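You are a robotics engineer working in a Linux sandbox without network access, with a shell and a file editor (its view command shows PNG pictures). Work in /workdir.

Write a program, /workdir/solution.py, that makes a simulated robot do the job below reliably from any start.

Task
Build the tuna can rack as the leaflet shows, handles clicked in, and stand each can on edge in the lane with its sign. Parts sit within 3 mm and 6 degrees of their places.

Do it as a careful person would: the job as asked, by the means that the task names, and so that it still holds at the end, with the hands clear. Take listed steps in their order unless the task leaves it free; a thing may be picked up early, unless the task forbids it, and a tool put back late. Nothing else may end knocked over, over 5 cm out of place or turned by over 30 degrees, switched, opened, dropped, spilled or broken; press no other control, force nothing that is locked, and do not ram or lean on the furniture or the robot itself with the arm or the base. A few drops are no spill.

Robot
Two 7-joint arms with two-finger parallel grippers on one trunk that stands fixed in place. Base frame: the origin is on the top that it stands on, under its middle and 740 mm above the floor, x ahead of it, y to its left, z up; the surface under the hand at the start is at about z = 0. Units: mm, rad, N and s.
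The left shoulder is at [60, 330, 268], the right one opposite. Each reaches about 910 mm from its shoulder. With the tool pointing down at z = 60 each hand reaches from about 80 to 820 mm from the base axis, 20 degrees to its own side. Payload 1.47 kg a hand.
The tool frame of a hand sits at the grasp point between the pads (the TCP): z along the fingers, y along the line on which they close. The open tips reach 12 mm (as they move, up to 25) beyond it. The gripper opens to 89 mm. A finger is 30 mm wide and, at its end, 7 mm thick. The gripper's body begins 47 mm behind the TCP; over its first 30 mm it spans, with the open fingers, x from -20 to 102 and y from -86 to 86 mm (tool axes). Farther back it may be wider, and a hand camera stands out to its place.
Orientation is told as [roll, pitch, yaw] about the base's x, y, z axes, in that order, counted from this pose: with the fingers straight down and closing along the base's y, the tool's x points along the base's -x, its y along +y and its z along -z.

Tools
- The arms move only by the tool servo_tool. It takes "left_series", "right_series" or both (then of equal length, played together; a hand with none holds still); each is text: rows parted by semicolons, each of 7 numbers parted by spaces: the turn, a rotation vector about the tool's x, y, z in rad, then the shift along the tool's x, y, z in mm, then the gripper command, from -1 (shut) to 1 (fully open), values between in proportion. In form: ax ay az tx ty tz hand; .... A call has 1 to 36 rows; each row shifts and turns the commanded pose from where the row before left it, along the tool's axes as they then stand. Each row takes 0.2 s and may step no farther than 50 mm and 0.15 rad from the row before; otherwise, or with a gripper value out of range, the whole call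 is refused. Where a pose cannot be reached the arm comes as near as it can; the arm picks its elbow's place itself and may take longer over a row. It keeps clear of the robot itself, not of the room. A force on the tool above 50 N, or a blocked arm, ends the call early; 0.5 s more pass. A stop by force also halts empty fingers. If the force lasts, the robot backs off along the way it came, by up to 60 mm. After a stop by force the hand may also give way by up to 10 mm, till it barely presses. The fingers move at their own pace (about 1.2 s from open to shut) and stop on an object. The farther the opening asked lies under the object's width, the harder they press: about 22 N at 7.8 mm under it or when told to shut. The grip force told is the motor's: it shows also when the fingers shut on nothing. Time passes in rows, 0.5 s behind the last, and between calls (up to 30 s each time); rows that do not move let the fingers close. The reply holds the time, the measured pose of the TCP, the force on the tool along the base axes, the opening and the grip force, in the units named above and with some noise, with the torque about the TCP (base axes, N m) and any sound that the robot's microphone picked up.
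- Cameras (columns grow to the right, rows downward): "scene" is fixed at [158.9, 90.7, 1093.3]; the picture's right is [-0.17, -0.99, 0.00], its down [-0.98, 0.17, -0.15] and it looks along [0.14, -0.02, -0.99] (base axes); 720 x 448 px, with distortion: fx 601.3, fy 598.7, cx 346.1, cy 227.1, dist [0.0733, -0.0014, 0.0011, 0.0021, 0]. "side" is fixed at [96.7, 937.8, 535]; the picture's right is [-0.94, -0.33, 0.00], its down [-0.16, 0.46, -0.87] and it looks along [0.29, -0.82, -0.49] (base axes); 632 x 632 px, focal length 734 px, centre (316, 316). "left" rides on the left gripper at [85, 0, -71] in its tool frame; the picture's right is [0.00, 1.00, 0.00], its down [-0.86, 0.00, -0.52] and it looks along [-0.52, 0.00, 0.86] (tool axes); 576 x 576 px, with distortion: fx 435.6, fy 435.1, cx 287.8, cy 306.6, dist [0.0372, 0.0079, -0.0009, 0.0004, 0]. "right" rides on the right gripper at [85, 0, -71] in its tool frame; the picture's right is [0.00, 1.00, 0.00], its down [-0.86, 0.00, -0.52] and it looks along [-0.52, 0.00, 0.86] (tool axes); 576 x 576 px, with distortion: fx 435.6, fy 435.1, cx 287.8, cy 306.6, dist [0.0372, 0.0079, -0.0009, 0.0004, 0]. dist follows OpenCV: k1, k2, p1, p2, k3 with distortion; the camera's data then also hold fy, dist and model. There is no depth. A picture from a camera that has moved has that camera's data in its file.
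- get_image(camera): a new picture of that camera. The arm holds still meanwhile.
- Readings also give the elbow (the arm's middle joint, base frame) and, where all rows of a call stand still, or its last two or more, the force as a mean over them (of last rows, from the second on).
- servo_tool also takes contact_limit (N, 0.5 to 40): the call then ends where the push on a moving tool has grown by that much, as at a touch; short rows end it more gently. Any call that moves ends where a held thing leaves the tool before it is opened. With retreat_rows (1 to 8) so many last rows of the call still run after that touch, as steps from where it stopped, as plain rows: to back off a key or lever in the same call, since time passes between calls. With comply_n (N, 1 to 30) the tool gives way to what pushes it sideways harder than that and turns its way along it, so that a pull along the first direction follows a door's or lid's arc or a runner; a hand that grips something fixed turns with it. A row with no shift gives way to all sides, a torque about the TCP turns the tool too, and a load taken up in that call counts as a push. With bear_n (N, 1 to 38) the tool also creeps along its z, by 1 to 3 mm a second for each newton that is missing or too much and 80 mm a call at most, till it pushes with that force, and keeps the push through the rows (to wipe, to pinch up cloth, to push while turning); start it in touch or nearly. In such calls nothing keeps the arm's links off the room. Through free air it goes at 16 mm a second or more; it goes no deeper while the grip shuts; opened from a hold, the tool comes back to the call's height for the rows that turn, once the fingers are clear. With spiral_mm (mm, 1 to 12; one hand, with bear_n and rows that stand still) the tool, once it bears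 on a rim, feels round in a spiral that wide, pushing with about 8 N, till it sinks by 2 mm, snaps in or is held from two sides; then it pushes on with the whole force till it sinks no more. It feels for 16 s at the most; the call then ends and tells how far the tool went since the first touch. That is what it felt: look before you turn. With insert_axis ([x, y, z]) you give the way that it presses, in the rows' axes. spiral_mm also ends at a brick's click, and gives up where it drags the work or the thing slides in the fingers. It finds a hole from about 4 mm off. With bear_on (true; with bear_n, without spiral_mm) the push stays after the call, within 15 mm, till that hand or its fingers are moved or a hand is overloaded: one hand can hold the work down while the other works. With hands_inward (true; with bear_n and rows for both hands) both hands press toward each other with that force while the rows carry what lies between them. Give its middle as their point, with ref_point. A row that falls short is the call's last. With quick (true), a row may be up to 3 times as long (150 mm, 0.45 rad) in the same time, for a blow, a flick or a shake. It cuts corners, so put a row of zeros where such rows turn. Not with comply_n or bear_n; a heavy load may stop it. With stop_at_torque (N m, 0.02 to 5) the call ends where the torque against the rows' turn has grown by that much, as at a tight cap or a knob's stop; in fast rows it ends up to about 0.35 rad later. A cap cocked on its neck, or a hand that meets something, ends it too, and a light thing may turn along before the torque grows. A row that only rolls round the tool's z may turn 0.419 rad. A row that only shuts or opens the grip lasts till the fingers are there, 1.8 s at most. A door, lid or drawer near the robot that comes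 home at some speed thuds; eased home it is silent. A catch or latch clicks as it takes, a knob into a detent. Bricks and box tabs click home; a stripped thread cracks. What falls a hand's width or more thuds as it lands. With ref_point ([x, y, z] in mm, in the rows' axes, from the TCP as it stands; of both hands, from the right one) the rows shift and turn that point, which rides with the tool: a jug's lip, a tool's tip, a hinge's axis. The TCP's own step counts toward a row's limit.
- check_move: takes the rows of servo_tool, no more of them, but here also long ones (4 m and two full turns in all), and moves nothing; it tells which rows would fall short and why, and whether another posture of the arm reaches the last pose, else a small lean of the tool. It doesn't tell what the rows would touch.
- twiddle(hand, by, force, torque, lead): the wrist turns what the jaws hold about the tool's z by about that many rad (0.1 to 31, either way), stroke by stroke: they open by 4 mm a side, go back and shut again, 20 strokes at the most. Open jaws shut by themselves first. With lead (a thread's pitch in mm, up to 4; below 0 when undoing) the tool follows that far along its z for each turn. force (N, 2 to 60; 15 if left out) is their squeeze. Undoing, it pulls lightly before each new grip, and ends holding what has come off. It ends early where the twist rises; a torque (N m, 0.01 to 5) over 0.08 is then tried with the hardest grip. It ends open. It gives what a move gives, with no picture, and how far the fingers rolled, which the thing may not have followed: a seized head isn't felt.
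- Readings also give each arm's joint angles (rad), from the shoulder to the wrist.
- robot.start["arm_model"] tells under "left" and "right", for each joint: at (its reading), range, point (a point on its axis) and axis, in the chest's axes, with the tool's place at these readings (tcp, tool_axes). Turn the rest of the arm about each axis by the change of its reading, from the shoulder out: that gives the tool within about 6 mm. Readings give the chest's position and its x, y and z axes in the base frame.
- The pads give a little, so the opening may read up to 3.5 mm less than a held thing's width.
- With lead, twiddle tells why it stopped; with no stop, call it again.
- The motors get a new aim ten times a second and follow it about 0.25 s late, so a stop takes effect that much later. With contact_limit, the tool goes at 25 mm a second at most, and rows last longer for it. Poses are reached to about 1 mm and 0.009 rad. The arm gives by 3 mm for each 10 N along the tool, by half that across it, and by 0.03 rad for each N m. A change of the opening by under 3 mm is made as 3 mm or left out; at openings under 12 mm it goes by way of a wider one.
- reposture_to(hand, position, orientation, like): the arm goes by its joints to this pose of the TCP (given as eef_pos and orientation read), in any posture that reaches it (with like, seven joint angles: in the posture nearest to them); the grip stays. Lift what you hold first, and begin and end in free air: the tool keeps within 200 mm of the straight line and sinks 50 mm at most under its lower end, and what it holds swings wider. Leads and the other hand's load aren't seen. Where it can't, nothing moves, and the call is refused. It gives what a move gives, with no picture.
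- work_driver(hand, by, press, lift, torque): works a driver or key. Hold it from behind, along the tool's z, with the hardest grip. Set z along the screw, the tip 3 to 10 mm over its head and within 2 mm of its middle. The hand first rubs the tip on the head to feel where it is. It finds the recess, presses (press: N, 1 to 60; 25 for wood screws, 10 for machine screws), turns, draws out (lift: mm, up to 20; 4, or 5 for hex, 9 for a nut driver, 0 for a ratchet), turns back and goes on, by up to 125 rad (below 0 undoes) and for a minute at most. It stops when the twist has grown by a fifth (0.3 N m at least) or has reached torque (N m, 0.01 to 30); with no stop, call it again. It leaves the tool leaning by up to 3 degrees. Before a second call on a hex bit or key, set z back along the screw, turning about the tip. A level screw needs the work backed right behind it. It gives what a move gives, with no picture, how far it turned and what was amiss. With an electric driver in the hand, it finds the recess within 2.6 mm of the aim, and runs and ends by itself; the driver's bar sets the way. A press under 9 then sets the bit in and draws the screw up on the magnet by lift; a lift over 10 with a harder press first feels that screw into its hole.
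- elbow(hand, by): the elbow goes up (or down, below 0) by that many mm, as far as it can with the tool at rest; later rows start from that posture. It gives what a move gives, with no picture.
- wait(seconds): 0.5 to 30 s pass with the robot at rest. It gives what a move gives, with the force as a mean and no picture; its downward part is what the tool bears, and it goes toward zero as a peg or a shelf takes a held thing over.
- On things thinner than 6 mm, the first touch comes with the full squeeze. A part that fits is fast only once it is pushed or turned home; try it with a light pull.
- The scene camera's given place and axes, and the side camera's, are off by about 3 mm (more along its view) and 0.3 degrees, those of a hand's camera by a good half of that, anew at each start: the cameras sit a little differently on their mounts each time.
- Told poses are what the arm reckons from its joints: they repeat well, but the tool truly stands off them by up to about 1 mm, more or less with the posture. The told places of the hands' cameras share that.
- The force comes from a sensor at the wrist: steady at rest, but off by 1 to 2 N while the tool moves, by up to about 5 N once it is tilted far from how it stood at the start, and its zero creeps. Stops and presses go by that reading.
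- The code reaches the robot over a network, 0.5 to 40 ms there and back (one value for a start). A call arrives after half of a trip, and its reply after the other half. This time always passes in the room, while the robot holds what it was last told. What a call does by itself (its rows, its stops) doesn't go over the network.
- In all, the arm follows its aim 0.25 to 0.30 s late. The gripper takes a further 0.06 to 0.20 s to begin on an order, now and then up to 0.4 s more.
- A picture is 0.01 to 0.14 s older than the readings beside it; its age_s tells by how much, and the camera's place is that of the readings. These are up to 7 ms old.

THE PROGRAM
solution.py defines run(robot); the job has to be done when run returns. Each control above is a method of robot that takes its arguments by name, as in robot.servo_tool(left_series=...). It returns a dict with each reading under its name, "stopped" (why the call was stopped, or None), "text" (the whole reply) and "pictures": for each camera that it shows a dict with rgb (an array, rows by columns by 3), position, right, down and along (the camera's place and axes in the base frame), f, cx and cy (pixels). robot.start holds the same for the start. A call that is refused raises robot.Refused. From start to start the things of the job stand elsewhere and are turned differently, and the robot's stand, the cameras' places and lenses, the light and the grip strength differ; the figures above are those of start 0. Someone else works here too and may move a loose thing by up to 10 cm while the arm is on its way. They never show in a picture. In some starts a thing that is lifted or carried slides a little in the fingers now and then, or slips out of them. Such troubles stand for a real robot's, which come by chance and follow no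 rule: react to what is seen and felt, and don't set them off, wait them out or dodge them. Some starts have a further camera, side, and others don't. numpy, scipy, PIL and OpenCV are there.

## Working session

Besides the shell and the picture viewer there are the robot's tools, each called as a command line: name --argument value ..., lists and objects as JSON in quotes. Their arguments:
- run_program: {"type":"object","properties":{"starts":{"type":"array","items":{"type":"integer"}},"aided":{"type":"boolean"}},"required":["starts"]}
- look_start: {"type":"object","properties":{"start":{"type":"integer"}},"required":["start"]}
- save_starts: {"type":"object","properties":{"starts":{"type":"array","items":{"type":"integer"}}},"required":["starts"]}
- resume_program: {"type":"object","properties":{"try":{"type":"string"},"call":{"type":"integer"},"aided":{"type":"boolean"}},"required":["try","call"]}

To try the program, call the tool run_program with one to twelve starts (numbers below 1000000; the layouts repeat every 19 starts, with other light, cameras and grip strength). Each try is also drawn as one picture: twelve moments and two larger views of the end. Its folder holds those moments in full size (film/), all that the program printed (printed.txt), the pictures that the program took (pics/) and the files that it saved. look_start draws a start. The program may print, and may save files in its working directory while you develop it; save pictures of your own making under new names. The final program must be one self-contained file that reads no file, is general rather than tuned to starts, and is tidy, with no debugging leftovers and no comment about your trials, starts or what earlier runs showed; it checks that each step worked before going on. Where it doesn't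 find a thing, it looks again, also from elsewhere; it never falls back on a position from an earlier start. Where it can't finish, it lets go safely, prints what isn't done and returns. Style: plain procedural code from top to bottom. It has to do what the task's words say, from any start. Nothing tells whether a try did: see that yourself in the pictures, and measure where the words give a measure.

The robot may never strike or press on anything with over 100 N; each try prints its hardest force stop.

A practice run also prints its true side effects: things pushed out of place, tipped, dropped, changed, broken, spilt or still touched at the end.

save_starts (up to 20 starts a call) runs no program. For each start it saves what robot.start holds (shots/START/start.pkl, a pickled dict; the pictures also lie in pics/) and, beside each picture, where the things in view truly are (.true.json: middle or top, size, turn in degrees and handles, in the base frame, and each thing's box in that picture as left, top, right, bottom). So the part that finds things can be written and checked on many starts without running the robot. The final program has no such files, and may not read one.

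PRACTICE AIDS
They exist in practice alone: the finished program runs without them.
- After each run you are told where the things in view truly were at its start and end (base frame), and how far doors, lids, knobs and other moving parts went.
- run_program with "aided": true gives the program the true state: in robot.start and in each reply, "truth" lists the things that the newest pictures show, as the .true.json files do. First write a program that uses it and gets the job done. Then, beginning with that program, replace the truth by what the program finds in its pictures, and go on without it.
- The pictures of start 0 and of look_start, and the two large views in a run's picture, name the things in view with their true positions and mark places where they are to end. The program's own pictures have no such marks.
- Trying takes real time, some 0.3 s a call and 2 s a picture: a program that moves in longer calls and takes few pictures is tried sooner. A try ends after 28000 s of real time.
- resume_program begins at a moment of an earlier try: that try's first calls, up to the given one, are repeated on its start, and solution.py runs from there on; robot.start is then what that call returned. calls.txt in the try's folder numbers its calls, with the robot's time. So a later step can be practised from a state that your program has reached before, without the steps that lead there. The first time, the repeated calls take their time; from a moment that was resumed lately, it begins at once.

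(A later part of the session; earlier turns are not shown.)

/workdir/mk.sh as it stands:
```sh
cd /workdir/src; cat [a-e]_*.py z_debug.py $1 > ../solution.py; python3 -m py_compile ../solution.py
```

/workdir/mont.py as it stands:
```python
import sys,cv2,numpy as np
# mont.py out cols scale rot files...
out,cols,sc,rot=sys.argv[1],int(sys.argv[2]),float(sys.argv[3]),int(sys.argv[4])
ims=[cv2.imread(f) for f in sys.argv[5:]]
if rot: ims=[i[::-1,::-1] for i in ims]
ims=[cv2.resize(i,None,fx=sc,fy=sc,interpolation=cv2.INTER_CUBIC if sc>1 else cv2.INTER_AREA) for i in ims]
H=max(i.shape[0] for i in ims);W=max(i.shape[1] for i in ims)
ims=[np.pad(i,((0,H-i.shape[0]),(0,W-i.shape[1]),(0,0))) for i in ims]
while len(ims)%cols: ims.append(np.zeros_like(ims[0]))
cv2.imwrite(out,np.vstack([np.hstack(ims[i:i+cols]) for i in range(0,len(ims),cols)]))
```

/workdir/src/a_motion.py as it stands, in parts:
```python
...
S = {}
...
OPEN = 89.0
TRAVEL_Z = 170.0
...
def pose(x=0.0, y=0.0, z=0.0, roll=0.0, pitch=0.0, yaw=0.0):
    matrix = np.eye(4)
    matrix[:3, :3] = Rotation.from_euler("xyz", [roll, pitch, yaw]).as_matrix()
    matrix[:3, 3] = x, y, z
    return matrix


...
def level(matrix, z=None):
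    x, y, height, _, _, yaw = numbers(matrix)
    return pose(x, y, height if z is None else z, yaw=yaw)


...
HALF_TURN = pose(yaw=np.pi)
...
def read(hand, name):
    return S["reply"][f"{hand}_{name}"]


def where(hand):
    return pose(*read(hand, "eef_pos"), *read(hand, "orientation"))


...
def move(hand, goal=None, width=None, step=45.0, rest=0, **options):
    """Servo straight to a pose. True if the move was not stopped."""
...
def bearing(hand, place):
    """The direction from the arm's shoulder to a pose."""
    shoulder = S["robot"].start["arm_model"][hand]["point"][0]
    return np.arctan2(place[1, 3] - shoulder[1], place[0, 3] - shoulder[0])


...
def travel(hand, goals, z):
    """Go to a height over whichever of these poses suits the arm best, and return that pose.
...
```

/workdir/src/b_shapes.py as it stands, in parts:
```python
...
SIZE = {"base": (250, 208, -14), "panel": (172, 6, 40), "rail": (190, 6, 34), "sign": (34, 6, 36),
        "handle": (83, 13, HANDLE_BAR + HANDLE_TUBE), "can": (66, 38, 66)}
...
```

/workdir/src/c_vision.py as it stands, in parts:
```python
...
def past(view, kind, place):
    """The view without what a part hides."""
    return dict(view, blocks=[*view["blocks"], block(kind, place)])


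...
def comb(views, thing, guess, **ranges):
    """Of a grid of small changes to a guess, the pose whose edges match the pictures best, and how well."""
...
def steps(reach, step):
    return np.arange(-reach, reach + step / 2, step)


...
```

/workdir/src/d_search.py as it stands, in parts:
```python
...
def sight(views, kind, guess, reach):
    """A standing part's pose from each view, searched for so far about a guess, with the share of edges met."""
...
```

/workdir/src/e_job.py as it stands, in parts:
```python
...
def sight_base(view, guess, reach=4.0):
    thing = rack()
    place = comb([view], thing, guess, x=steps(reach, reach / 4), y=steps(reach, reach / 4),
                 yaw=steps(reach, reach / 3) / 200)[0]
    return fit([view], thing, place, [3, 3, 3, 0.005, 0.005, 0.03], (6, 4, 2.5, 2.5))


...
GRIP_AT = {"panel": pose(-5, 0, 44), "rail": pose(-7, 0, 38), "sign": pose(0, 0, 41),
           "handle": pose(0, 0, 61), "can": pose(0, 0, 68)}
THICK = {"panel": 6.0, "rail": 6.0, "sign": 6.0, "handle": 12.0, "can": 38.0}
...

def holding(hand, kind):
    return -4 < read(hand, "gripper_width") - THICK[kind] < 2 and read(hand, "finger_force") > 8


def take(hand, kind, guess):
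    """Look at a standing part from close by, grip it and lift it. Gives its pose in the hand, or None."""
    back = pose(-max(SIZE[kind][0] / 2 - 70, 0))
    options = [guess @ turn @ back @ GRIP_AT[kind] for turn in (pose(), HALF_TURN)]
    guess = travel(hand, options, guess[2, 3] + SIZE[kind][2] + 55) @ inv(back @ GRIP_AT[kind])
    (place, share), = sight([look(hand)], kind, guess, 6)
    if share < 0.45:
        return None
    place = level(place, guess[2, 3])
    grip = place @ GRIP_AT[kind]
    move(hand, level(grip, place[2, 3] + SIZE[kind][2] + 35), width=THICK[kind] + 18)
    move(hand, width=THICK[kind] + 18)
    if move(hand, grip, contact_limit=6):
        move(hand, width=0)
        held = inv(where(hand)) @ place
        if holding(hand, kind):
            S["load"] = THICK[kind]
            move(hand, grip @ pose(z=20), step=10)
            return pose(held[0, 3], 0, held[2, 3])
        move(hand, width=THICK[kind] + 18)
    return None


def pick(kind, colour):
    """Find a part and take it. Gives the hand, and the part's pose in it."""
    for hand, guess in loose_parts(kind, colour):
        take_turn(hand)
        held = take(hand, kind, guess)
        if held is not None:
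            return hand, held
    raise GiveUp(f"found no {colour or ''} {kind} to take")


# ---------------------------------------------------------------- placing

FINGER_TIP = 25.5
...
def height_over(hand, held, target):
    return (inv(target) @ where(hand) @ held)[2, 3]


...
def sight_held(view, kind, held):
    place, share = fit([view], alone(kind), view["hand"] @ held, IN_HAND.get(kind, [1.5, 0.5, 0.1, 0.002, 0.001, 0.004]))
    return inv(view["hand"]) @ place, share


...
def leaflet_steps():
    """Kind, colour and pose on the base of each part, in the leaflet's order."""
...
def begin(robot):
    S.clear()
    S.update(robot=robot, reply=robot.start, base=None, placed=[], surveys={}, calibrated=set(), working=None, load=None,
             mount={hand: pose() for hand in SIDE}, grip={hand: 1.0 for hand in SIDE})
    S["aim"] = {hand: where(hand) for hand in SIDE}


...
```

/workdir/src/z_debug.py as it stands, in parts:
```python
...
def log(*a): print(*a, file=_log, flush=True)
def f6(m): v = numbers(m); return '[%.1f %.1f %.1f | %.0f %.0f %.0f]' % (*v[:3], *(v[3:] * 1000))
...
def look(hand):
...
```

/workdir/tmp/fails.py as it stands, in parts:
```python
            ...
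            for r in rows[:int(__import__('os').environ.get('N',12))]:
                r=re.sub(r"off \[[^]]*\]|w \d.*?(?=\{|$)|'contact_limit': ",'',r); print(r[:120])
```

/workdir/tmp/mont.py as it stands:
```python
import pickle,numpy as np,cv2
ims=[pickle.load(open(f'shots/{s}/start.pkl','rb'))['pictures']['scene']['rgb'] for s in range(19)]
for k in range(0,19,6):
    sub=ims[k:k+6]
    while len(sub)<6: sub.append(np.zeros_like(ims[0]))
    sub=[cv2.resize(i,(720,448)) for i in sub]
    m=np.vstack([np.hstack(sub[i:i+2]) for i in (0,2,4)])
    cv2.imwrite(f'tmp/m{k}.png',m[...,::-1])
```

```bash
cd /workdir; for s in 38 40 48; do echo "=== $s"; grep -E 'PICK [45]|held rail|sight rail|INSERT rail' runs/019_start$s/log.txt | cut -c1-150; done; grep -E 'base |mount' runs/019_start44/log.txt | tail -22 | cut -c1-150
```

```text
=== 38
PICK 4 rail None
  sight rail [244.7 428.3 10.1 | -0 -0 -1573] moved [1.2 0.0 0.1 | -0 -0 -3] share 0.56 truth-est -0.7 0.3 -0.1 yaw 0.2 tilt 0
  held rail [7.5 1.0 -38.3 | -1 0 -1] moved [0.0 1.0 0.0 | -1 0 -1] share 0.43 truth-est -1.1 -1.0 0.1 yaw -0.0 tilt 0
  INSERT rail
PICK 5 rail None
  sight rail [289.8 428.3 9.9 | 0 -0 -1573] moved [1.5 -0.1 -0.1 | 0 -0 -2] share 0.56 truth-est -0.7 0.2 0.1 yaw 0.1 tilt 0
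  held rail [6.8 1.0 -37.5 | -1 0 -0] moved [0.0 1.0 0.0 | -1 0 -0] share 0.50 truth-est -1.0 -0.9 -0.2 yaw 0.0 tilt 0
  INSERT rail
  held rail [6.7 0.7 -37.5 | -0 0 -1] moved [-0.0 0.7 0.0 | -0 0 -1] share 0.47 truth-est -3.4 0.0 0.6 yaw 0.1 tilt 0
  INSERT rail
  held rail [6.8 0.8 -37.5 | -1 0 -1] moved [-0.0 0.8 0.0 | -1 0 -1] share 0.48 truth-est -7.1 -0.6 0.0 yaw 0.1 tilt 0
  INSERT rail
  held rail [6.8 0.9 -37.5 | -1 0 -1] moved [0.0 0.9 0.0 | -1 0 -1] share 0.50 truth-est -10.4 -0.5 0.1 yaw 0.0 tilt 0
  INSERT rail
  held rail [6.8 1.1 -37.5 | -1 0 -1] moved [0.0 1.1 0.0 | -1 0 -1] share 0.48 truth-est -12.5 -0.9 0.0 yaw 0.1 tilt 0
  INSERT rail
  held rail [6.8 1.1 -37.5 | -1 0 -1] moved [0.0 1.1 0.0 | -1 0 -1] share 0.45 truth-est -14.4 -0.4 0.1 yaw 0.1 tilt 0
  INSERT rail
=== 40
PICK 4 rail None
  sight rail [195.9 428.2 10.0 | -1 -0 -1573] moved [-0.1 1.1 -0.0 | -1 -0 -2] share 0.65 truth-est -1.8 -0.9 0.0 yaw 0.1 tilt 0
  held rail [7.2 -0.2 -37.9 | 0 -0 -1] moved [0.0 -0.2 -0.0 | 0 -0 -1] share 0.41 truth-est -1.4 -0.3 0.1 yaw 0.4 tilt 0
  INSERT rail
PICK 5 rail None
  sight rail [362.1 513.3 9.8 | -0 0 -3117] moved [-5.7 -0.5 -0.2 | -0 0 23] share 0.15 truth-est 124.1 81.3 0.2 yaw 88.6 tilt 0
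  sight rail [240.7 428.1 9.4 | -0 1 1568] moved [0.4 -1.0 -0.6 | -0 1 -1] share 0.63 truth-est 0.9 0.7 0.6 yaw 0.1 tilt 0
  held rail [7.0 0.2 -37.8 | 0 -0 -0] moved [-0.0 0.2 -0.0 | 0 -0 -0] share 0.52 truth-est 1.2 -0.2 -1.0 yaw 0.2 tilt 0
  INSERT rail
  held rail [7.0 -0.1 -37.8 | 0 0 -1] moved [-0.0 -0.1 0.0 | 0 0 -1] share 0.31 truth-est 0.0 -0.0 -14.3 yaw -0.1 tilt 0
  INSERT rail
  held rail [7.0 -0.2 -37.8 | 0 0 -0] moved [-0.0 -0.2 0.0 | 0 0 -0] share 0.30 truth-est -2.2 0.3 -13.8 yaw -0.2 tilt 1
  INSERT rail
  held rail [7.0 -0.0 -37.8 | 0 -0 -0] moved [-0.0 -0.0 -0.0 | 0 -0 -0] share 0.31 truth-est -3.8 -0.1 -13.2 yaw 0.4 tilt 0
  INSERT rail
  held rail [7.0 -0.2 -37.8 | 0 -0 -2] moved [-0.0 -0.2 0.0 | 0 -0 -2] share 0.29 truth-est -3.4 0.2 -13.3 yaw 0.2 tilt 1
  INSERT rail
  held rail [6.9 -0.4 -37.8 | 0 -0 -0] moved [-0.0 -0.4 0.0 | 0 -0 -0] share 0.32 truth-est -4.7 0.2 -14.3 yaw -0.3 tilt 0
  INSERT rail
=== 48
PICK 4 rail None
  sight rail [200.3 381.5 9.6 | 0 0 -1583] moved [0.2 -0.4 -0.4 | 0 0 0] share 0.59 truth-est -0.5 -1.3 0.4 yaw -0.3 tilt 0
PICK 4 rail None
  sight rail [245.5 385.5 10.1 | 0 -0 1558] moved [4.0 0.6 0.1 | 0 -0 -0] share 0.45 truth-est -4.5 0.5 -0.1 yaw -0.3 tilt 0
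  held rail [7.0 0.0 -37.6 | 0 -0 -1] moved [-0.0 0.0 -0.0 | 0 -0 -1] share 0.45 truth-est -6.5 -0.0 -1.8 yaw 0.4 tilt 0
  INSERT rail
  held rail [7.0 -0.1 -37.6 | 0 0 -1] moved [-0.0 -0.1 0.0 | 0 0 -1] share 0.52 truth-est -8.9 0.4 0.2 yaw -0.1 tilt 0
  INSERT rail
  held rail [7.0 -0.1 -37.6 | 0 0 -1] moved [0.0 -0.1 0.0 | 0 0 -1] share 0.52 truth-est -11.5 0.1 0.4 yaw -0.1 tilt 0
  INSERT rail
  held rail [7.0 -0.2 -37.6 | 0 0 0] moved [0.0 -0.2 0.0 | 0 0 0] share 0.51 truth-est -14.2 0.1 -0.1 yaw -0.2 tilt 0
  INSERT rail
  held rail [7.0 -0.2 -37.6 | 0 0 0] moved [0.0 -0.2 0.0 | 0 0 0] share 0.48 truth-est -16.0 0.1 0.5 yaw -0.2 tilt 0
  INSERT rail
  held rail [7.0 -0.1 -37.6 | 0 0 -1] moved [-0.0 -0.1 0.0 | 0 0 -1] share 0.49 truth-est -15.7 -0.2 -0.3 yaw -0.1 tilt 0
  INSERT rail
  base [330.3 73.5 6.6 | 8 7 -81] moved [-3.3 0.6 -7.4 | 8 7 -11] share 0.23 truth-est -19.7 3.9 7.3 yaw -0.4 tilt 0
  base [255.6 79.7 6.4 | 8 7 -84] moved [-4.2 2.8 -7.6 | 8 7 -14] share 0.33 truth-est 55.3 3.9 7.9 yaw -0.2 tilt 0
  base [366.4 76.1 7.6 | -2 1 -82] moved [-1.5 5.3 -6.4 | -2 1 -12] share 0.48 truth-est -55.5 -1.6 6.3 yaw -0.3 tilt 0
  base [273.4 78.3 8.3 | 11 21 -82] moved [-2.3 1.5 -5.7 | 11 21 -12] share 0.19 truth-est 37.5 3.8 6.4 yaw -0.3 tilt 0
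  base [268.9 79.3 17.3 | 16 -7 -87] moved [1.3 0.8 3.3 | 16 -7 -17] share 0.24 truth-est 41.9 3.2 -3.7 yaw -0.0 tilt 0
  base [333.2 96.7 9.0 | 5 -2 3066] moved [2.4 0.1 -5.0 | 5 -2 -6] share 0.21 truth-est 20.7 19.3 4.9 yaw -0.7 tilt 0
  base [315.2 80.0 13.5 | 10 -8 -86] moved [3.6 -0.3 -0.5 | 10 -8 -4] share 0.28 truth-est -4.2 -1.4 0.5 yaw -0.1 tilt 0
  base [312.9 81.8 12.2 | -1 -11 -73] moved [1.2 1.3 -1.8 | -1 -11 8] share 0.33 truth-est -1.7 -2.9 1.8 yaw -0.8 tilt 0
  base [307.0 80.9 14.4 | 3 -1 -82] moved [-4.7 -0.1 0.4 | 3 -1 -0] share 0.35 truth-est 4.2 -1.6 -0.4 yaw -0.3 tilt 0
  mount [0.8 2.7 1.0 | 0 -0 -0] base [311.7 80.9 13.9 | 4 -6 -80] misfit 6.27
  base [311.6 80.5 7.3 | -2 -2 -82] moved [-2.4 5.8 -6.7 | -2 -2 -12] share 0.77 truth-est -0.5 -1.6 6.7 yaw -0.3 tilt 0
  base [313.5 104.5 7.2 | 1 1 3060] moved [2.5 -5.8 -6.8 | 1 1 -12] share 0.65 truth-est 0.4 25.6 6.8 yaw -0.3 tilt 0
  base [331.7 73.6 9.8 | 10 -3 -80] moved [-2.0 0.9 -4.2 | 10 -3 -10] share 0.22 truth-est -21.0 3.7 4.2 yaw -0.4 tilt 0
  base [255.7 79.6 6.6 | 8 5 -84] moved [-4.0 0.7 -7.4 | 8 5 -14] share 0.33 truth-est 55.1 4.1 7.7 yaw -0.2 tilt 0
  base [366.4 76.0 7.6 | -3 0 -82] moved [-1.6 5.3 -6.4 | -3 0 -12] share 0.47 truth-est -55.5 -1.5 6.4 yaw -0.3 tilt 0
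  base [274.9 78.2 8.5 | 13 9 -83] moved [-0.8 1.6 -5.5 | 13 9 -13] share 0.21 truth-est 35.9 3.8 5.8 yaw -0.3 tilt 0
  base [333.1 96.6 8.9 | 6 -3 3064] moved [2.5 0.2 -5.1 | 6 -3 -8] share 0.23 truth-est 20.7 19.3 4.9 yaw -0.6 tilt 0
  base [258.6 102.4 8.0 | 3 2 3061] moved [3.0 0.4 -6.0 | 3 2 -11] share 0.31 truth-est -54.2 19.1 5.8 yaw -0.4 tilt 0
  base [314.8 80.2 13.2 | 11 -14 -86] moved [3.2 -0.1 -0.8 | 11 -14 -4] share 0.27 truth-est -3.8 -1.6 0.8 yaw -0.1 tilt 0
  base [312.7 81.6 12.0 | -0 -9 -74] moved [1.0 1.2 -2.0 | -0 -9 8] share 0.35 truth-est -1.5 -2.8 2.0 yaw -0.8 tilt 0
  base [311.6 78.7 9.5 | -5 9 -86] moved [0.1 -1.9 -4.5 | -5 9 -4] share 0.51 truth-est -0.6 0.3 4.5 yaw -0.1 tilt 0
  mount [0.4 1.2 -1.6 | -4 4 2] base [313.0 80.2 13.9 | 1 -4 -82] misfit 6.98
```

```bash
cd /workdir; for s in 48 46 49; do grep -A40 '^LOST' runs/019_start$s/log.txt | grep ' look' | head -2; done; f(){ grep -A40 '^LOST' runs/019_start$1/log.txt | grep ' look' | head -2 | awk -v s=$1 '{print "runs/019_start" s "/" $2 ".png"}'; }; python3 mont.py tmp/m.png 3 0.85 1 $(f 48|head -1) $(f 46|head -1) $(f 49|head -1) $(f 48|tail -1) $(f 46|tail -1) $(f 49|tail -1)
```

```text
  look v016 left pick rail
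  look v017 left pick rail
  look v013 left pick panel
  look v014 left pick panel
  look v017 left pick rail
  look v018 left pick rail
```

View /workdir/tmp/m.png

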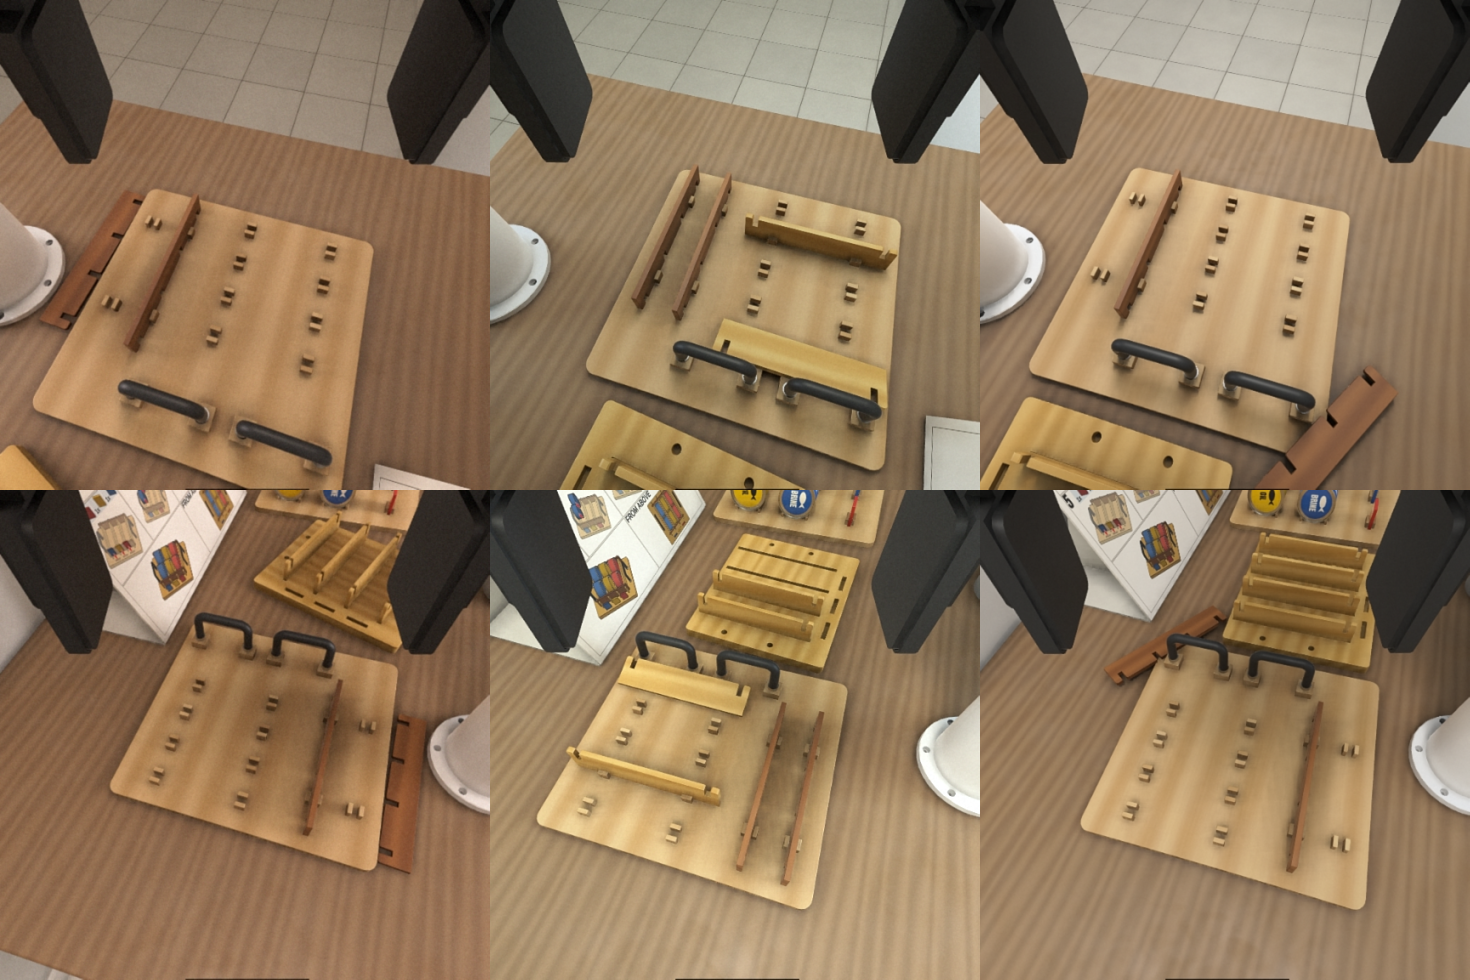

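```bash
cd /workdir; cat > tmp/slips.py <<'E'
import sys,re
for d in sys.argv[1:]:
    L=open(d+'/log.txt').read().split('\n'); load=False; out=[]; n=None; t0=0
    for i,l in enumerate(L):
        if l.startswith('PICK'): n=l[5:]; load=False
        m=re.match(r'   t([\d.]+) .* w ([\d.]+) ([\d.]+)?',l)
        if m:
            t,w,f=float(m[1]),float(m[2]),float(m[3]) if m[3] else None
            if not load and f and f>15 and w>3: load=True; w0=w; t0=t; f0=f
            elif load and w>w0+2.2: load=False
            elif load and (abs(w-w0)>0.35 or (f is not None and f<f0-5)): out.append(f'{n} +{t-t0:.1f}s w{w} f{f}')
        m=re.match(r'  slide (\S+)',l)
        if m and abs(float(m[1]))>1.6: out.append(f'{n} slide {m[1]}')
        m=re.match(r'  held (\w+).*truth-est \S+ \S+ (\S+) yaw \S+ tilt (\S+)',l)
        if m and (abs(float(m[2]))>1.6 or m[1]!='can' and int(m[3])>1): out.append(f'{n} heldz {m[2]} tilt {m[3]}')
        if l.startswith('LOST'): out.append(f'{n} LOST')
    print(d[5:],'; '.join(out[:9]))
E
python3 tmp/slips.py runs/013* runs/018_* runs/019_*; grep '^LOST' runs/019_start49/log.txt | cut -c1-1600
```

```text
013_start20 
013_start21 6 handle dark +2.0s w11.5 f28.2; 7 handle dark +1.9s w11.5 f28.1; 7 handle dark +4.6s w11.5 fNone
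013_start23 2 panel None heldz -5.3 tilt 1; 2 panel None heldz -4.9 tilt 1; 2 panel None heldz -4.5 tilt 0; 2 panel None heldz -4.4 tilt 0
013_start26 
018_start20 
018_start23 6 handle dark +1.9s w11.6 f28.2; 6 handle dark +4.0s w11.6 fNone; 6 handle dark +5.2s w11.6 f27.4; 6 handle dark +6.0s w11.6 f27.7; 6 handle dark +7.8s w11.6 f27.7; 6 handle dark +10.9s w11.6 f27.7; 6 handle dark +11.6s w11.6 f28.1; 6 handle dark +12.3s w11.6 f27.8; 6 handle dark +13.3s w11.6 f27.9
018_start26 
018_start29 
018_start33 6 handle dark +1.9s w11.6 f27.9; 6 handle dark +3.0s w11.6 fNone; 6 handle dark +4.2s w11.6 f27.9; 6 handle dark +5.2s w11.6 f28.1; 6 handle dark +7.0s w11.6 f28.0; 6 handle dark +10.2s w11.6 f28.1; 6 handle dark +10.9s w11.6 f28.0; 6 handle dark +11.6s w11.6 f27.9; 6 handle dark +12.6s w11.6 f28.1
018_start37 6 handle dark +10.9s w11.5 f28.2; 6 handle dark +11.6s w11.5 f27.6; 6 handle dark +12.3s w11.5 f28.0; 6 handle dark +13.2s w11.5 f28.3; 6 handle dark +14.6s w11.5 f27.9; 6 handle dark +15.3s w11.5 f28.4; 6 handle dark +16.0s w11.5 f27.4; 6 handle dark +17.2s w11.5 f27.9; 6 handle dark +17.9s w11.5 f27.9
019_start29 0 panel None heldz -3.1 tilt 0; 0 panel None slide 3.2; 1 panel None heldz -3.1 tilt 0; 1 panel None slide 3.6; 6 handle dark +13.6s w11.5 f20.5; 6 handle dark +15.6s w11.5 f19.7; 6 handle dark +17.3s w11.5 f20.2; 7 handle dark +4.9s w11.5 f19.8; 7 handle dark +5.7s w11.5 f19.5
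019_start38 
019_start40 5 rail None heldz -14.3 tilt 0; 5 rail None heldz -13.8 tilt 1; 5 rail None heldz -13.2 tilt 0; 5 rail None heldz -13.3 tilt 1; 5 rail None heldz -14.3 tilt 0
019_start41 7 handle dark +3.7s w11.6 fNone; 7 handle dark +4.8s w11.6 f27.2; 7 handle dark +5.7s w11.6 f26.8; 7 handle dark +8.1s w11.6 f26.5; 7 handle dark +11.1s w11.6 f26.8; 7 handle dark +11.9s w11.6 f26.6; 7 handle dark +12.7s w11.6 f27.2; 7 handle dark +13.7s w11.6 f26.8; 7 handle dark +15.1s w11.6 f26.3
019_start43 0 panel None +0.9s w6.5 f0.1; 0 panel None LOST; 2 panel None heldz -3.2 tilt 0; 2 panel None slide 2.8; 6 handle dark +5.4s w11.5 f28.2; 6 handle dark +7.2s w11.5 f28.1; 6 handle dark +10.4s w11.5 f27.6; 6 handle dark +11.2s w11.5 f27.4; 6 handle dark +12.0s w11.5 f28.0
019_start44 
019_start46 1 panel None heldz -3.0 tilt 1; 1 panel None slide 3.1; 2 panel None LOST
019_start47 6 handle dark +10.3s w11.6 f27.4; 6 handle dark +11.0s w11.6 f28.0; 6 handle dark +11.8s w11.6 f27.9; 6 handle dark +12.8s w11.6 f28.2; 6 handle dark +14.1s w11.6 f27.8; 6 handle dark +14.9s w11.6 f27.8; 6 handle dark +15.7s w11.6 f28.4; 6 handle dark +17.9s w11.6 f27.6; 6 handle dark +19.5s w11.6 f27.8
019_start48 4 rail None LOST; 4 rail None heldz -1.8 tilt 0
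019_start49 1 panel None heldz -4.8 tilt 1; 1 panel None slide 4.9; 4 rail None +0.9s w6.4 f0.3; 4 rail None +2.1s w5.6 f26.5; 4 rail None LOST
019_start50 6 handle dark +7.0s w11.5 f28.5; 6 handle dark +10.0s w11.5 f28.0; 6 handle dark +10.8s w11.5 f27.7; 6 handle dark +11.6s w11.5 f27.7; 6 handle dark +12.6s w11.5 f27.9; 6 handle dark +13.9s w11.5 f27.7; 6 handle dark +14.7s w11.5 f27.7; 6 handle dark +15.4s w11.5 f27.8; 6 handle dark +17.5s w11.5 f27.4
019_start53 6 handle dark +2.0s w11.5 f23.5; 6 handle dark +3.1s w11.5 fNone; 6 handle dark +4.3s w11.5 f23.0; 6 handle dark +5.2s w11.5 f23.1; 6 handle dark +7.0s w11.5 f22.8; 6 handle dark +10.0s w11.5 f23.3; 6 handle dark +10.8s w11.5 f23.3; 6 handle dark +11.6s w11.5 f22.6; 6 handle dark +12.6s w11.5 f22.8
LOST [479.5 239.8 370.1 | -1065 -738 761] time_s: 212.1 | left_eef_pos: [479.5, 239.8, 370.1] | left_orientation: [-1.065, -0.738, 0.761] | left_wrist_force: [0.3, -0.1, 0.1] | left_ft_torque: [0.01, 0.03, 0.01] | left_gripper_width: 0.0 | left_finger_force: 22.7 | left_joint angles: [0.808, -0.791, -0.34, 2.69, 1.452, -0.187, 2.271] | left_elbow: [-47.1, 467.0, 509.0] | right_eef_pos: [330.5, -380.2, 250.0] | right_orientation: [0.002, -0.003, -1.567] | right_wrist_force: [0.2, 0.1, 0.0] | right_ft_torque: [-0.02, 0.04, 0.01] | right_gripper_width: 88.8 | right_finger_force: 0.0 | right_joint angles: [-0.175, -0.712, -0.005, 2.583, -0.007, 1.267, -1.751] | right_elbow: [-90.1, -303.9, 524.1] | chest position: [-0.0, -0.0, 268.0] | chest axes: [[1.0, 0.0, 0.0], [0.0, 1.0, 0.0], [0.0, 0.0, 1.0]] | heard: thud, thud | stopped (left hand): the held thing left the tool; the commanded pose is now the measured one
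```

```bash
cd /workdir; p(){ awk "/^PICK $2/{f=1} f&&/INSERT/{c++} c==1{print} /->/{if(c==1)exit}" runs/019_start$1/log.txt | sed -e 's/off \[[^]]*\]//' -e "s/'contact_limit': //" -e 's/ w [0-9.]* [0-9.]*//' | cut -c1-130 | head -$3; }; p 38 5 32; p 40 5 40; for s in 29 38 40 41 43 44 47 49 50 53; do echo -n "$s: "; awk '/INSERT rail/{f=1;n=0} f&&/contact_limit.: 3/{n++} f&&/->/{printf "%s(%d) ", $2, n; f=0} /pressed rail/{printf "h%s  ", $5}' runs/019_start$s/log.txt; echo; done; grep -c -- '-> False' runs/019*/log.txt | tr '\n' ' '
```

```text
  INSERT rail
   t231.6 l  rel [-0.1 -0.9 45.0 | -1 -2 2]  F 0.5 0.0 0.1 T -0.01 0.09 0.0 {15}  
   t232.3 l  rel [-0.0 -0.9 45.1 | -1 -2 2]  F 0.7 0.1 0.0 T -0.02 0.11 0.0   
   t236.4 l  rel [-0.2 0.5 15.4 | -1 -2 4]  F 0.0 0.0 0.3 T -0.03 0.11 0.01 {3} TOUCH 
   t237.2 l  rel [0.6 -0.2 18.3 | -1 -2 4]  F 0.3 0.2 -0.1 T -0.03 0.06 0.0   
   t237.9 l  rel [0.5 -0.1 18.3 | -1 -2 2]  F 0.4 0.5 -0.4 T -0.07 0.07 0.0   
   t239.2 l  rel [0.6 -0.2 16.0 | -1 -2 4]  F 0.1 -0.2 0.2 T -0.01 0.07 0.02 {3} TOUCH 
   t239.9 l  rel [0.7 -0.5 19.1 | -1 -2 2]  F 0.4 0.3 -0.3 T -0.05 0.07 -0.01   
   t240.7 l  rel [-0.7 -0.4 18.6 | -1 -2 2]  F -0.1 0.3 -0.2 T -0.04 0.05 -0.01   
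   t242.0 l  rel [-1.0 -0.4 16.2 | -1 -2 4]  F -0.3 0.1 0.1 T -0.03 0.08 0.01 {3} TOUCH 
   t242.8 l  rel [-0.5 -0.3 19.2 | -1 -2 2]  F 0.1 0.2 -0.5 T -0.03 0.04 0.0   
   t243.5 l  rel [1.8 0.1 19.5 | -1 0 2]  F 0.6 0.2 -0.3 T -0.03 0.07 0.0   
   t244.9 l  rel [1.8 0.3 15.6 | -1 -2 4]  F 0.2 0.1 0.2 T -0.08 0.05 0.0 {3} TOUCH 
   t245.6 l  rel [1.6 0.1 18.5 | -1 0 2]  F 0.2 0.2 0.0 T -0.04 0.03 0.0   
   t246.4 l  rel [-1.2 -0.2 18.6 | -1 -3 4]  F -1.2 1.0 -1.0 T -0.05 0.06 0.01   
   t247.7 l  rel [-1.9 -0.1 16.1 | -1 -2 2]  F -0.1 0.5 -0.2 T -0.04 0.11 -0.01 {3} TOUCH 
   t248.4 l  rel [-2.0 -0.3 19.2 | -1 -2 2]  F 0.6 0.3 -0.1 T -0.04 0.1 0.0   
   t249.2 l  rel [1.5 0.2 19.4 | -1 1 2]  F 1.6 -0.7 0.1 T -0.06 -0.02 0.01   
   t250.6 l  rel [2.2 -0.0 15.1 | 1 -2 2]  F 0.2 -0.5 0.0 T -0.09 -0.02 -0.02 {3} TOUCH 
   t251.3 l  rel [2.4 0.1 18.5 | -1 -2 2]  F 0.1 0.2 -0.3 T -0.06 0.04 -0.02   
   t252.1 l  rel [-2.9 -0.0 18.2 | 1 -2 2]  F -0.7 -0.6 0.1 T -0.1 0.07 -0.01   
   t253.5 l  rel [-2.9 -0.1 14.3 | -1 -2 2]  F -0.1 0.3 0.4 T -0.06 0.09 -0.02 {3} TOUCH 
   t254.2 l  rel [-2.9 -0.2 17.5 | -1 0 2]  F 0.1 0.6 -0.4 T -0.1 0.03 -0.01   
   t255.5 l  rel [-2.9 -0.2 17.4 | -1 0 2]  F 0.3 0.4 -0.2 T -0.07 0.05 0.0   
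   t256.5 l  rel [-0.1 -0.4 14.0 | -1 -2 2]  F 0.7 0.2 0.0 T -0.04 0.12 0.0 {5}  
   t257.6 l  rel [-0.0 -0.3 13.9 | -1 -2 2]  F 0.4 -0.2 -0.3 T -0.04 0.07 0.0   
  -> False
  INSERT rail
   t289.4 l  rel [-0.3 0.1 44.8 | -2 2 -5]  F 0.0 0.1 -0.3 T -0.03 -0.02 -0.01 {15}  
   t290.2 l  rel [-0.3 -0.0 44.7 | -2 2 -5]  F -0.1 0.1 -0.2 T -0.02 -0.03 0.0   
   t292.9 l  rel [-0.7 -0.6 27.7 | -2 2 -5]  F -0.3 0.1 -0.2 T -0.03 -0.05 0.0 {3} TOUCH 
   t294.1 l  rel [-0.0 0.3 45.8 | 0 2 -5]  F 0.0 0.0 -0.4 T -0.02 -0.03 -0.01 {15}  
   t294.9 l  rel [1.3 -0.6 45.9 | -2 2 -5]  F -0.1 0.1 -0.2 T -0.02 -0.04 -0.02   
   t299.1 l  rel [1.4 -0.1 14.5 | 0 2 -5]  F -0.2 0.1 0.5 T -0.03 -0.05 0.0 {3} TOUCH 
   t299.9 l  rel [1.1 -0.6 17.4 | -2 2 -5]  F -0.2 0.1 -0.4 T -0.02 -0.05 0.0   
   t300.6 l  rel [2.0 -0.0 17.4 | -2 2 -5]  F -0.3 0.2 -0.4 T -0.03 -0.04 0.01   
   t301.9 l  rel [2.3 0.1 14.2 | 0 2 -5]  F 0.0 0.0 0.2 T -0.03 -0.02 0.01 {3} TOUCH 
   t302.7 l  rel [1.4 -0.1 17.1 | -2 2 -5]  F -0.1 0.0 -0.1 T 0.0 -0.04 0.0   
   t303.6 l  rel [-0.0 0.0 17.2 | -2 2 2]  F 0.1 -0.2 -0.6 T 0.02 -0.05 -0.02   
   t304.8 l  rel [0.7 -0.3 14.3 | 0 2 4]  F -0.1 0.2 0.4 T -0.02 -0.04 -0.01 {3} TOUCH 
   t305.6 l  rel [-0.2 -0.4 17.3 | 0 2 2]  F 0.1 0.3 -0.3 T -0.05 -0.03 -0.02   
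   t306.4 l  rel [3.0 -0.4 17.2 | 0 2 2]  F -0.2 0.1 -0.2 T -0.03 -0.06 -0.01   
   t307.6 l  rel [2.8 0.1 14.5 | 0 2 4]  F -0.2 -0.1 0.4 T -0.03 -0.05 0.01 {3} TOUCH 
   t308.4 l  rel [2.8 -0.4 17.4 | 0 2 2]  F -0.1 -0.1 -0.1 T 0.01 -0.03 0.0   
   t309.2 l  rel [-0.5 0.0 17.3 | 0 2 4]  F -0.2 0.0 -0.2 T -0.01 -0.04 0.0   
   t310.4 l  rel [-0.2 0.1 14.4 | 0 2 2]  F -0.2 0.0 0.5 T -0.03 -0.01 0.0 {3} TOUCH 
   t311.2 l  rel [-0.5 -0.3 17.2 | 0 2 2]  F -0.1 -0.1 -0.2 T -0.01 -0.04 0.0   
   t312.0 l  rel [3.4 -0.2 17.1 | 0 2 4]  F 0.1 0.1 0.0 T -0.04 -0.01 -0.01   
   t313.2 l  rel [3.7 -0.1 14.5 | 0 2 2]  F -0.3 0.1 0.6 T -0.03 -0.03 -0.02 {3} TOUCH 
   t314.0 l  rel [3.5 -0.3 17.1 | 0 2 2]  F -0.1 0.0 -0.3 T -0.02 -0.04 -0.01   
   t314.8 l  rel [-1.8 0.2 17.2 | 0 2 2]  F 0.0 -0.2 -0.1 T 0.02 -0.02 -0.01   
   t316.0 l  rel [-1.5 0.1 15.1 | 0 2 2]  F -0.7 -0.1 0.2 T -0.04 -0.06 -0.04 {3} TOUCH 
   t316.8 l  rel [-1.7 0.1 18.3 | 0 2 4]  F 0.0 -0.1 -0.1 T 0.0 -0.01 -0.01   
   t318.1 l  rel [-1.6 0.1 18.3 | 0 2 2]  F -0.1 -0.1 0.2 T 0.0 -0.04 0.0   
   t319.1 l  rel [0.2 -0.0 14.4 | 0 2 2]  F -0.1 0.0 0.1 T -0.01 -0.03 -0.01 {5}  
   t320.2 l  rel [0.2 -0.0 14.2 | 0 2 2]  F -0.2 0.0 0.2 T 0.0 -0.04 -0.01   
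  -> False
29: True(6) h-1.0  True(2) h-0.8  
38: True(1) h-1.0  False(7) False(7) False(10) False(8) False(8) False(7) 
40: True(4) h-0.3  False(8) False(11) False(16) False(13) False(16) False(13) 
41: True(1) h-1.5  True(1) h-1.7  
43: True(2) h-1.2  True(2) h-0.8  
44: True(4) h-0.3  True(1) h-1.0  
47: True(3) h-1.0  True(4) h-1.3  
49: True(2) h-0.1  
50: True(1) h-1.3  True(2) h-0.8  
53: True(1) h-1.7  True(2) h-0.8  
runs/019_start29/log.txt:0 runs/019_start38/log.txt:6 runs/019_start40/log.txt:6 runs/019_start41/log.txt:0 runs/019_start43/log.txt:0 runs/019_start44/log.txt:0 runs/019_start46/log.txt:0 runs/019_start47/log.txt:0 runs/019_start48/log.txt:6 runs/019_start49/log.txt:0 runs/019_start50/log.txt:0 runs/019_start53/log.txt:0 
```

```bash
cd /workdir; python3 - <<'E'
import cv2,numpy as np
a=cv2.imread('runs/019_start49/v017.png')[::-1,::-1][410:576,330:510]
b=cv2.imread('runs/019_start48/v016.png')[::-1,::-1][220:386,20:200]
cv2.imwrite('tmp/m.png',np.hstack([cv2.resize(i,None,fx=3.5,fy=3.5,interpolation=cv2.INTER_CUBIC) for i in (a,b)]))
E
grep 'STATE [45] ' runs/019_start{38,40,41,44,47}/log.txt
```

```text
runs/019_start38/log.txt:STATE 4 after call 126
runs/019_start38/log.txt:STATE 5 after call 148
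runs/019_start40/log.txt:STATE 4 after call 141
runs/019_start40/log.txt:STATE 5 after call 175
runs/019_start41/log.txt:STATE 4 after call 126
runs/019_start41/log.txt:STATE 5 after call 148
runs/019_start44/log.txt:STATE 4 after call 126
runs/019_start44/log.txt:STATE 5 after call 160
runs/019_start47/log.txt:STATE 4 after call 129
runs/019_start47/log.txt:STATE 5 after call 157
```

View /workdir/tmp/m.png

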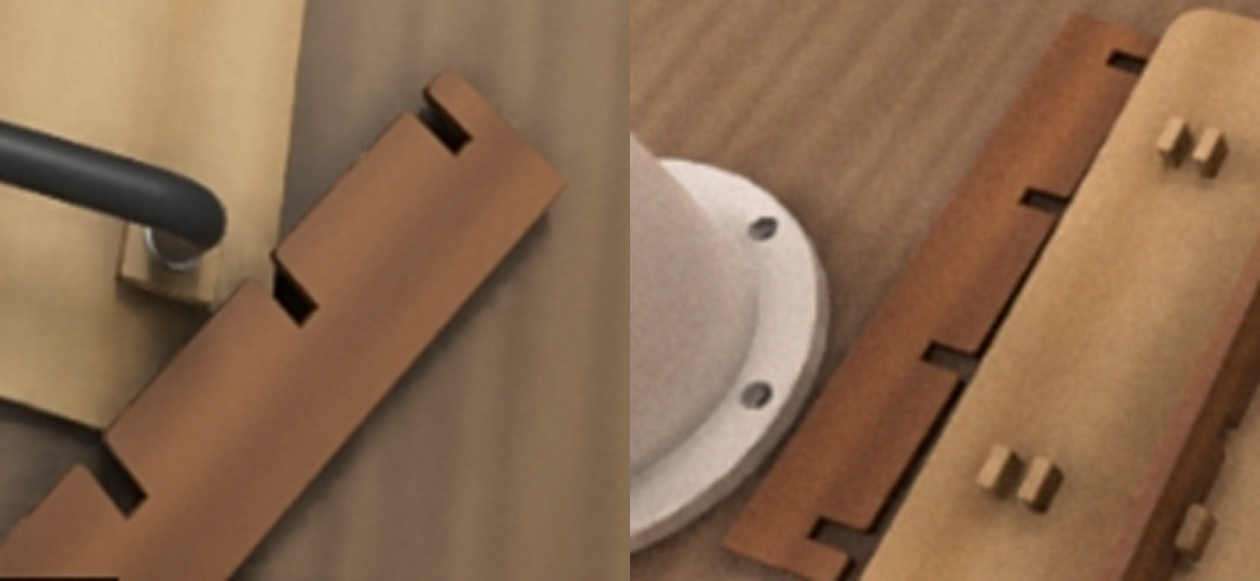

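```bash
cd /workdir; cat > src/ex8.py <<'E'

RESUME = ('019_start40', 5)
def run(robot):
    begin(robot)
    kind, colour, spot = leaflet_steps()[len(S["placed"])]
    hand, held = pick(kind, colour)
    for limit, wig in ((4, 0), (10, 0), (8, 1)):
      for off in (0, 1.5, -1.5, 3, -3):
        options = [S["base"] @ spot @ turn @ inv(held) for turn in (pose(), HALF_TURN)]
        if limit == 4 and off == 0:
            turned = spot if travel(hand, options, 66 - held[2, 3]) is options[0] else spot @ HALF_TURN
        move(hand, level(S["base"] @ turned @ inv(held), 66 - held[2, 3]), rest=2)
        view = look(hand)
        seen, _ = sight_held(view, kind, held)
        base, share = sight_base(past(view, kind, view["hand"] @ seen), S["base"])
        S["base"] = base = level(base); target = base @ turned
        D.update(target=target, held=seen)
        tr = min((t for t in D['now'] if 'rail' in t['name']), key=lambda t: -t['centre'][2]); tb = [t for t in D['now'] if 'base' in t['name']][0]
        err = (inv(view["hand"] @ seen) @ np.r_[tr['centre'], 1])[:3] - [0, 0, 17]; eb = (inv(target) @ pose(*tb['centre'][:2], 14, yaw=np.radians(tb['yaw'])) @ turned)[:2, 3]
        move(hand, target @ pose(off, 0, 45) @ inv(seen))
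        move(hand, target @ pose(off, 0, 17) @ inv(seen), step=2, contact_limit=8)
        hs = [height_over(hand, seen, target)]
        if wig:
            for dx, z in ((0, 13), (1.5, 12.5), (-1.5, 12), (2.5, 11.5), (-2.5, 11), (0, 8.5)):
                move(hand, target @ pose(off + dx, 0, z) @ inv(seen), step=1); hs.append(height_over(hand, seen, target))
                if hs[-1] - z < 0.8 and z < 13:
                    move(hand, target @ pose(off + dx, 0, 8.5) @ inv(seen), step=1, contact_limit=8); hs.append(height_over(hand, seen, target)); break
        else:
            move(hand, target @ pose(off, 0, 8.5) @ inv(seen), step=1.5, contact_limit=limit); hs.append(height_over(hand, seen, target))
        print(limit, wig, 'off', off, 'true mis', (err[:2] - eb + [off, 0]).round(1), 'z', err[2].round(1), 'h', np.round(hs, 1), 'F', read(hand, 'wrist_force'))
        if hs[-1] < 11.5:
            S['load'] = None; move(hand, width=9.5); move(hand, width=0)
        move(hand, S['aim'][hand] @ pose(z=30), step=3)
        D['target'] = None
E
sh mk.sh ex8.py
```

```text
(no output)
```

resume_program --try "019_start40" --call 175 --aided true

```text
start 40: the program ran to its end; ended at 475 s after 154 calls; force stops 0; side effects: cr rail0 is still touched; picture: runs/020_start40/film.png
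truly, at the start (base frame, mm): can rack base middle [246.0, 87.0, 7.0], turned -86.0 degrees; lane panel middle [365.0, 510.0, 30.0], turned 0.0 degrees; lane panel middle [365.0, 465.0, 30.0], turned 0.0 degrees; lane panel middle [365.0, 420.0, 30.0], turned 0.0 degrees; lane panel middle [365.0, 375.0, 30.0], turned 0.0 degrees; cross rail middle [240.0, 430.0, 27.0], turned -90.0 degrees; cross rail middle [195.0, 430.0, 27.0], turned -90.0 degrees; brine sign middle [215.0, -200.0, 28.0], turned -90.0 degrees; brine tuna can middle [406.0, -285.0, 43.0], turned -180.0 degrees; brine tuna can middle [316.0, -115.0, 43.0], turned -180.0 degrees; oil sign middle [215.0, -285.0, 28.0], turned -90.0 degrees; oil tuna can middle [406.0, -115.0, 43.0], turned -180.0 degrees; oil tuna can middle [316.0, -200.0, 43.0], turned -180.0 degrees; chilli sign middle [215.0, -115.0, 28.0], turned -90.0 degrees; chilli tuna can middle [406.0, -200.0, 43.0], turned -180.0 degrees; chilli tuna can middle [316.0, -285.0, 43.0], turned -180.0 degrees
truly, at the end (base frame, mm): can rack base middle [248.0, 86.0, 7.0], turned -87.0 degrees; lane panel middle [264.0, 5.0, 26.0], turned -177.0 degrees; lane panel middle [261.0, 60.0, 26.0], turned 3.0 degrees; lane panel middle [256.0, 170.0, 26.0], turned 3.0 degrees; lane panel middle [259.0, 115.0, 26.0], turned 3.0 degrees; cross rail middle [334.0, 95.0, 69.0], turned 93.0 degrees; cross rail middle [186.0, 84.0, 33.0], turned 93.0 degrees; brine sign middle [215.0, -200.0, 28.0], turned -90.0 degrees; brine tuna can middle [406.0, -285.0, 43.0], turned -180.0 degrees; brine tuna can middle [316.0, -115.0, 43.0], turned -180.0 degrees; oil sign middle [215.0, -285.0, 28.0], turned -90.0 degrees; oil tuna can middle [406.0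, -115.0, 43.0], turned -180.0 degrees; oil tuna can middle [316.0, -200.0, 43.0], turned -180.0 degrees; chilli sign middle [215.0, -115.0, 28.0], turned -90.0 degrees; chilli tuna can middle [406.0, -200.0, 43.0], turned -180.0 degrees; chilli tuna can middle [316.0, -285.0, 43.0], turned -180.0 degrees
4 0 off 0 true mis [ 2.4 -0.5] z 0.2 h [16.8 14.3] F [-0.2, 0.0, 0.8]
4 0 off 1.5 true mis [ 3.9 -0.4] z -0.4 h [16.2 14.3] F [-0.1, 0.3, 0.7]
4 0 off -1.5 true mis [ 0.2 -0.8] z -0.7 h [16.8  8.5] F [0.0, 0.0, -0.2]
4 0 off 3 true mis [ 4.6 -0.3] z -8.7 h [22.4 22.4] F [0.0, 0.2, 0.7]
4 0 off -3 true mis [-1.5 -1.1] z -8.3 h [21.9  9. ] F [0.3, -2.0, 0.7]
10 0 off 0 true mis [ 3. -1.] z -8.5 h [22.8 22.8] F [0.0, 0.4, 0.4]
10 0 off 1.5 true mis [ 3.9 -1.3] z -8.7 h [22.6 22.5] F [-0.1, 0.1, 0.4]
10 0 off -1.5 true mis [ 0.8 -0.4] z -8.7 h [21.   9.1] F [-0.3, 0.5, 1.4]
10 0 off 3 true mis [ 6.3 -0.5] z -9.5 h [37.5 23.5] F [-0.5, 0.6, 0.9]
10 0 off -3 true mis [-0.2 -1.1] z -8.8 h [16.4  9.1] F [-1.1, 0.6, 2.5]
8 1 off 0 true mis [ 2.2 -0.8] z -8.6 h [21.6 20.9 20.5 20.3 19.2 18.9 16.4] F [-7.2, 3.7, 20.0]
8 1 off 1.5 true mis [ 3.  -0.1] z -2.8 h [17.  16.7 16.9 16.9 16.7 16.5 16.3] F [-7.3, 4.7, 19.6]
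8 1 off -1.5 true mis [ 0.1 -0.1] z -3.1 h [17.1 15.3 12.3  8.2] F [-1.4, 2.6, 0.7]
8 1 off 3 true mis [3.2 0.2] z -8.4 h [21.9 21.3 20.3 20.3 19.8 19.3 16.5] F [-7.9, 1.0, 20.3]
8 1 off -3 true mis [-3.2  0.1] z -3.5 h [30.8 17.4 17.4 17.4 17.1 17.3 17. ] F [-7.2, 1.8, 18.6]
```

```bash
cd /workdir; python3 - <<'E'
s=open('src/e_job.py').read()
s=s.replace('''    place = comb([view], thing, guess, x=steps(reach, reach / 4), y=steps(reach, reach / 4),
                 yaw=steps(reach, reach / 3) / 200)[0]''','''    place = comb([view], thing, guess, x=steps(reach, reach / 4), y=steps(reach, reach / 4),
                 z=steps(2 * reach - 8, 2.7), yaw=steps(reach, reach / 3) / 200)[0]''')
a=s.index('def take(hand'); b=s.index('def pick(')
s=s[:a]+'''def take(hand, kind, guess):
    """Look at a standing part from close by, grip it and lift it. Gives its pose in the hand, or None."""
    if kind == "rail":
        travel(hand, [guess @ pose(yaw=turn) @ pose(-20) for turn in (np.pi / 2, -np.pi / 2)], TRAVEL_Z)
        (place, share), = sight([look(hand)], kind, guess, 10)
        if share < 0.45:
            return None
        guess = level(place, guess[2, 3])
    back = pose(-max(SIZE[kind][0] / 2 - 70, 0))
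    options = [guess @ turn @ back @ GRIP_AT[kind] for turn in (pose(), HALF_TURN)]
    guess = travel(hand, options, guess[2, 3] + SIZE[kind][2] + 55) @ inv(back @ GRIP_AT[kind])
    (place, share), = sight([look(hand)], kind, guess, 6)
    if share < 0.42:
        return None
    if kind == "rail":
        place = place @ pose((inv(place) @ guess)[0, 3])
    place = level(place, guess[2, 3])
    grip = place @ GRIP_AT[kind]
    move(hand, level(grip, place[2, 3] + SIZE[kind][2] + 35), width=THICK[kind] + 18)
    move(hand, width=THICK[kind] + 18)
    if move(hand, grip, contact_limit=6):
        move(hand, width=0)
        held = inv(where(hand)) @ place
        if holding(hand, THICK[kind]):
            move(hand, grip @ pose(z=20), step=10)
            if holding(hand, THICK[kind]):
                S["load"] = THICK[kind]
                return pose(held[0, 3], 0, held[2, 3])
            if read(hand, "gripper_width") > 3:
                move(hand, grip, contact_limit=3)
        move(hand, width=THICK[kind] + 18)
    return None


'''+s[b:]
s=s.replace('''def holding(hand, kind):
    return -4 < read(hand, "gripper_width") - THICK[kind] < 2''','''def holding(hand, thickness):
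    return -4 < read(hand, "gripper_width") - thickness < 2''')
open('src/e_job.py','w').write(s)
E
cat > src/ex9.py <<'E'

def run(robot):
    begin(robot)
    rng = np.random.default_rng(int(abs(robot.start['left_eef_pos'][0] * 1000 + robot.start['right_eef_pos'][1] * 10)))
    for kind, colour in (("panel", None), ("rail", None), ("handle", "dark"), ("sign", "blue"), ("can", "red")):
      try:
        hand, held = pick(kind, colour)
        at = where(hand); f = rng.choice([0, 0.15, 0.4, 0.9], p=[.4, .3, .15, .15])
        z = 170 if f else rng.uniform(100, 190)
        S['load'] = None
        move(hand, level(at, z))
        goal = level(at, z); goal[:2, 3] += f * (S['base'] - at)[:2, 3]
        goal = goal @ pose(yaw=rng.uniform(-1, 1) * f * 0.7, roll=rng.uniform(-.06, .06))
        move(hand, goal); move(hand, width=THICK[kind] + 3.2); move(hand, width=OPEN)
        log('DROP', kind, f6(where(hand)))
        spot = level(where(hand), 280); D['tag'] = 'drop ' + kind
        sh = np.array(S['robot'].start['arm_model'][hand]['point'][0][:2]); d = spot[:2, 3] - sh
        spot = pose(*(sh + d * max(1, 250 / norm(d))), 280)
        for turn in (90, 180, 270):
            travel(hand, [spot @ pose(yaw=bearing(hand, spot) + np.radians(turn)) @ pose(-70)], 280); look(hand)
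        S['surveys'].clear()
      except (GiveUp, Lost) as e: print(kind, repr(e)); S['load'] = None
E
sh mk.sh ex9.py
```

```text
(no output)
```

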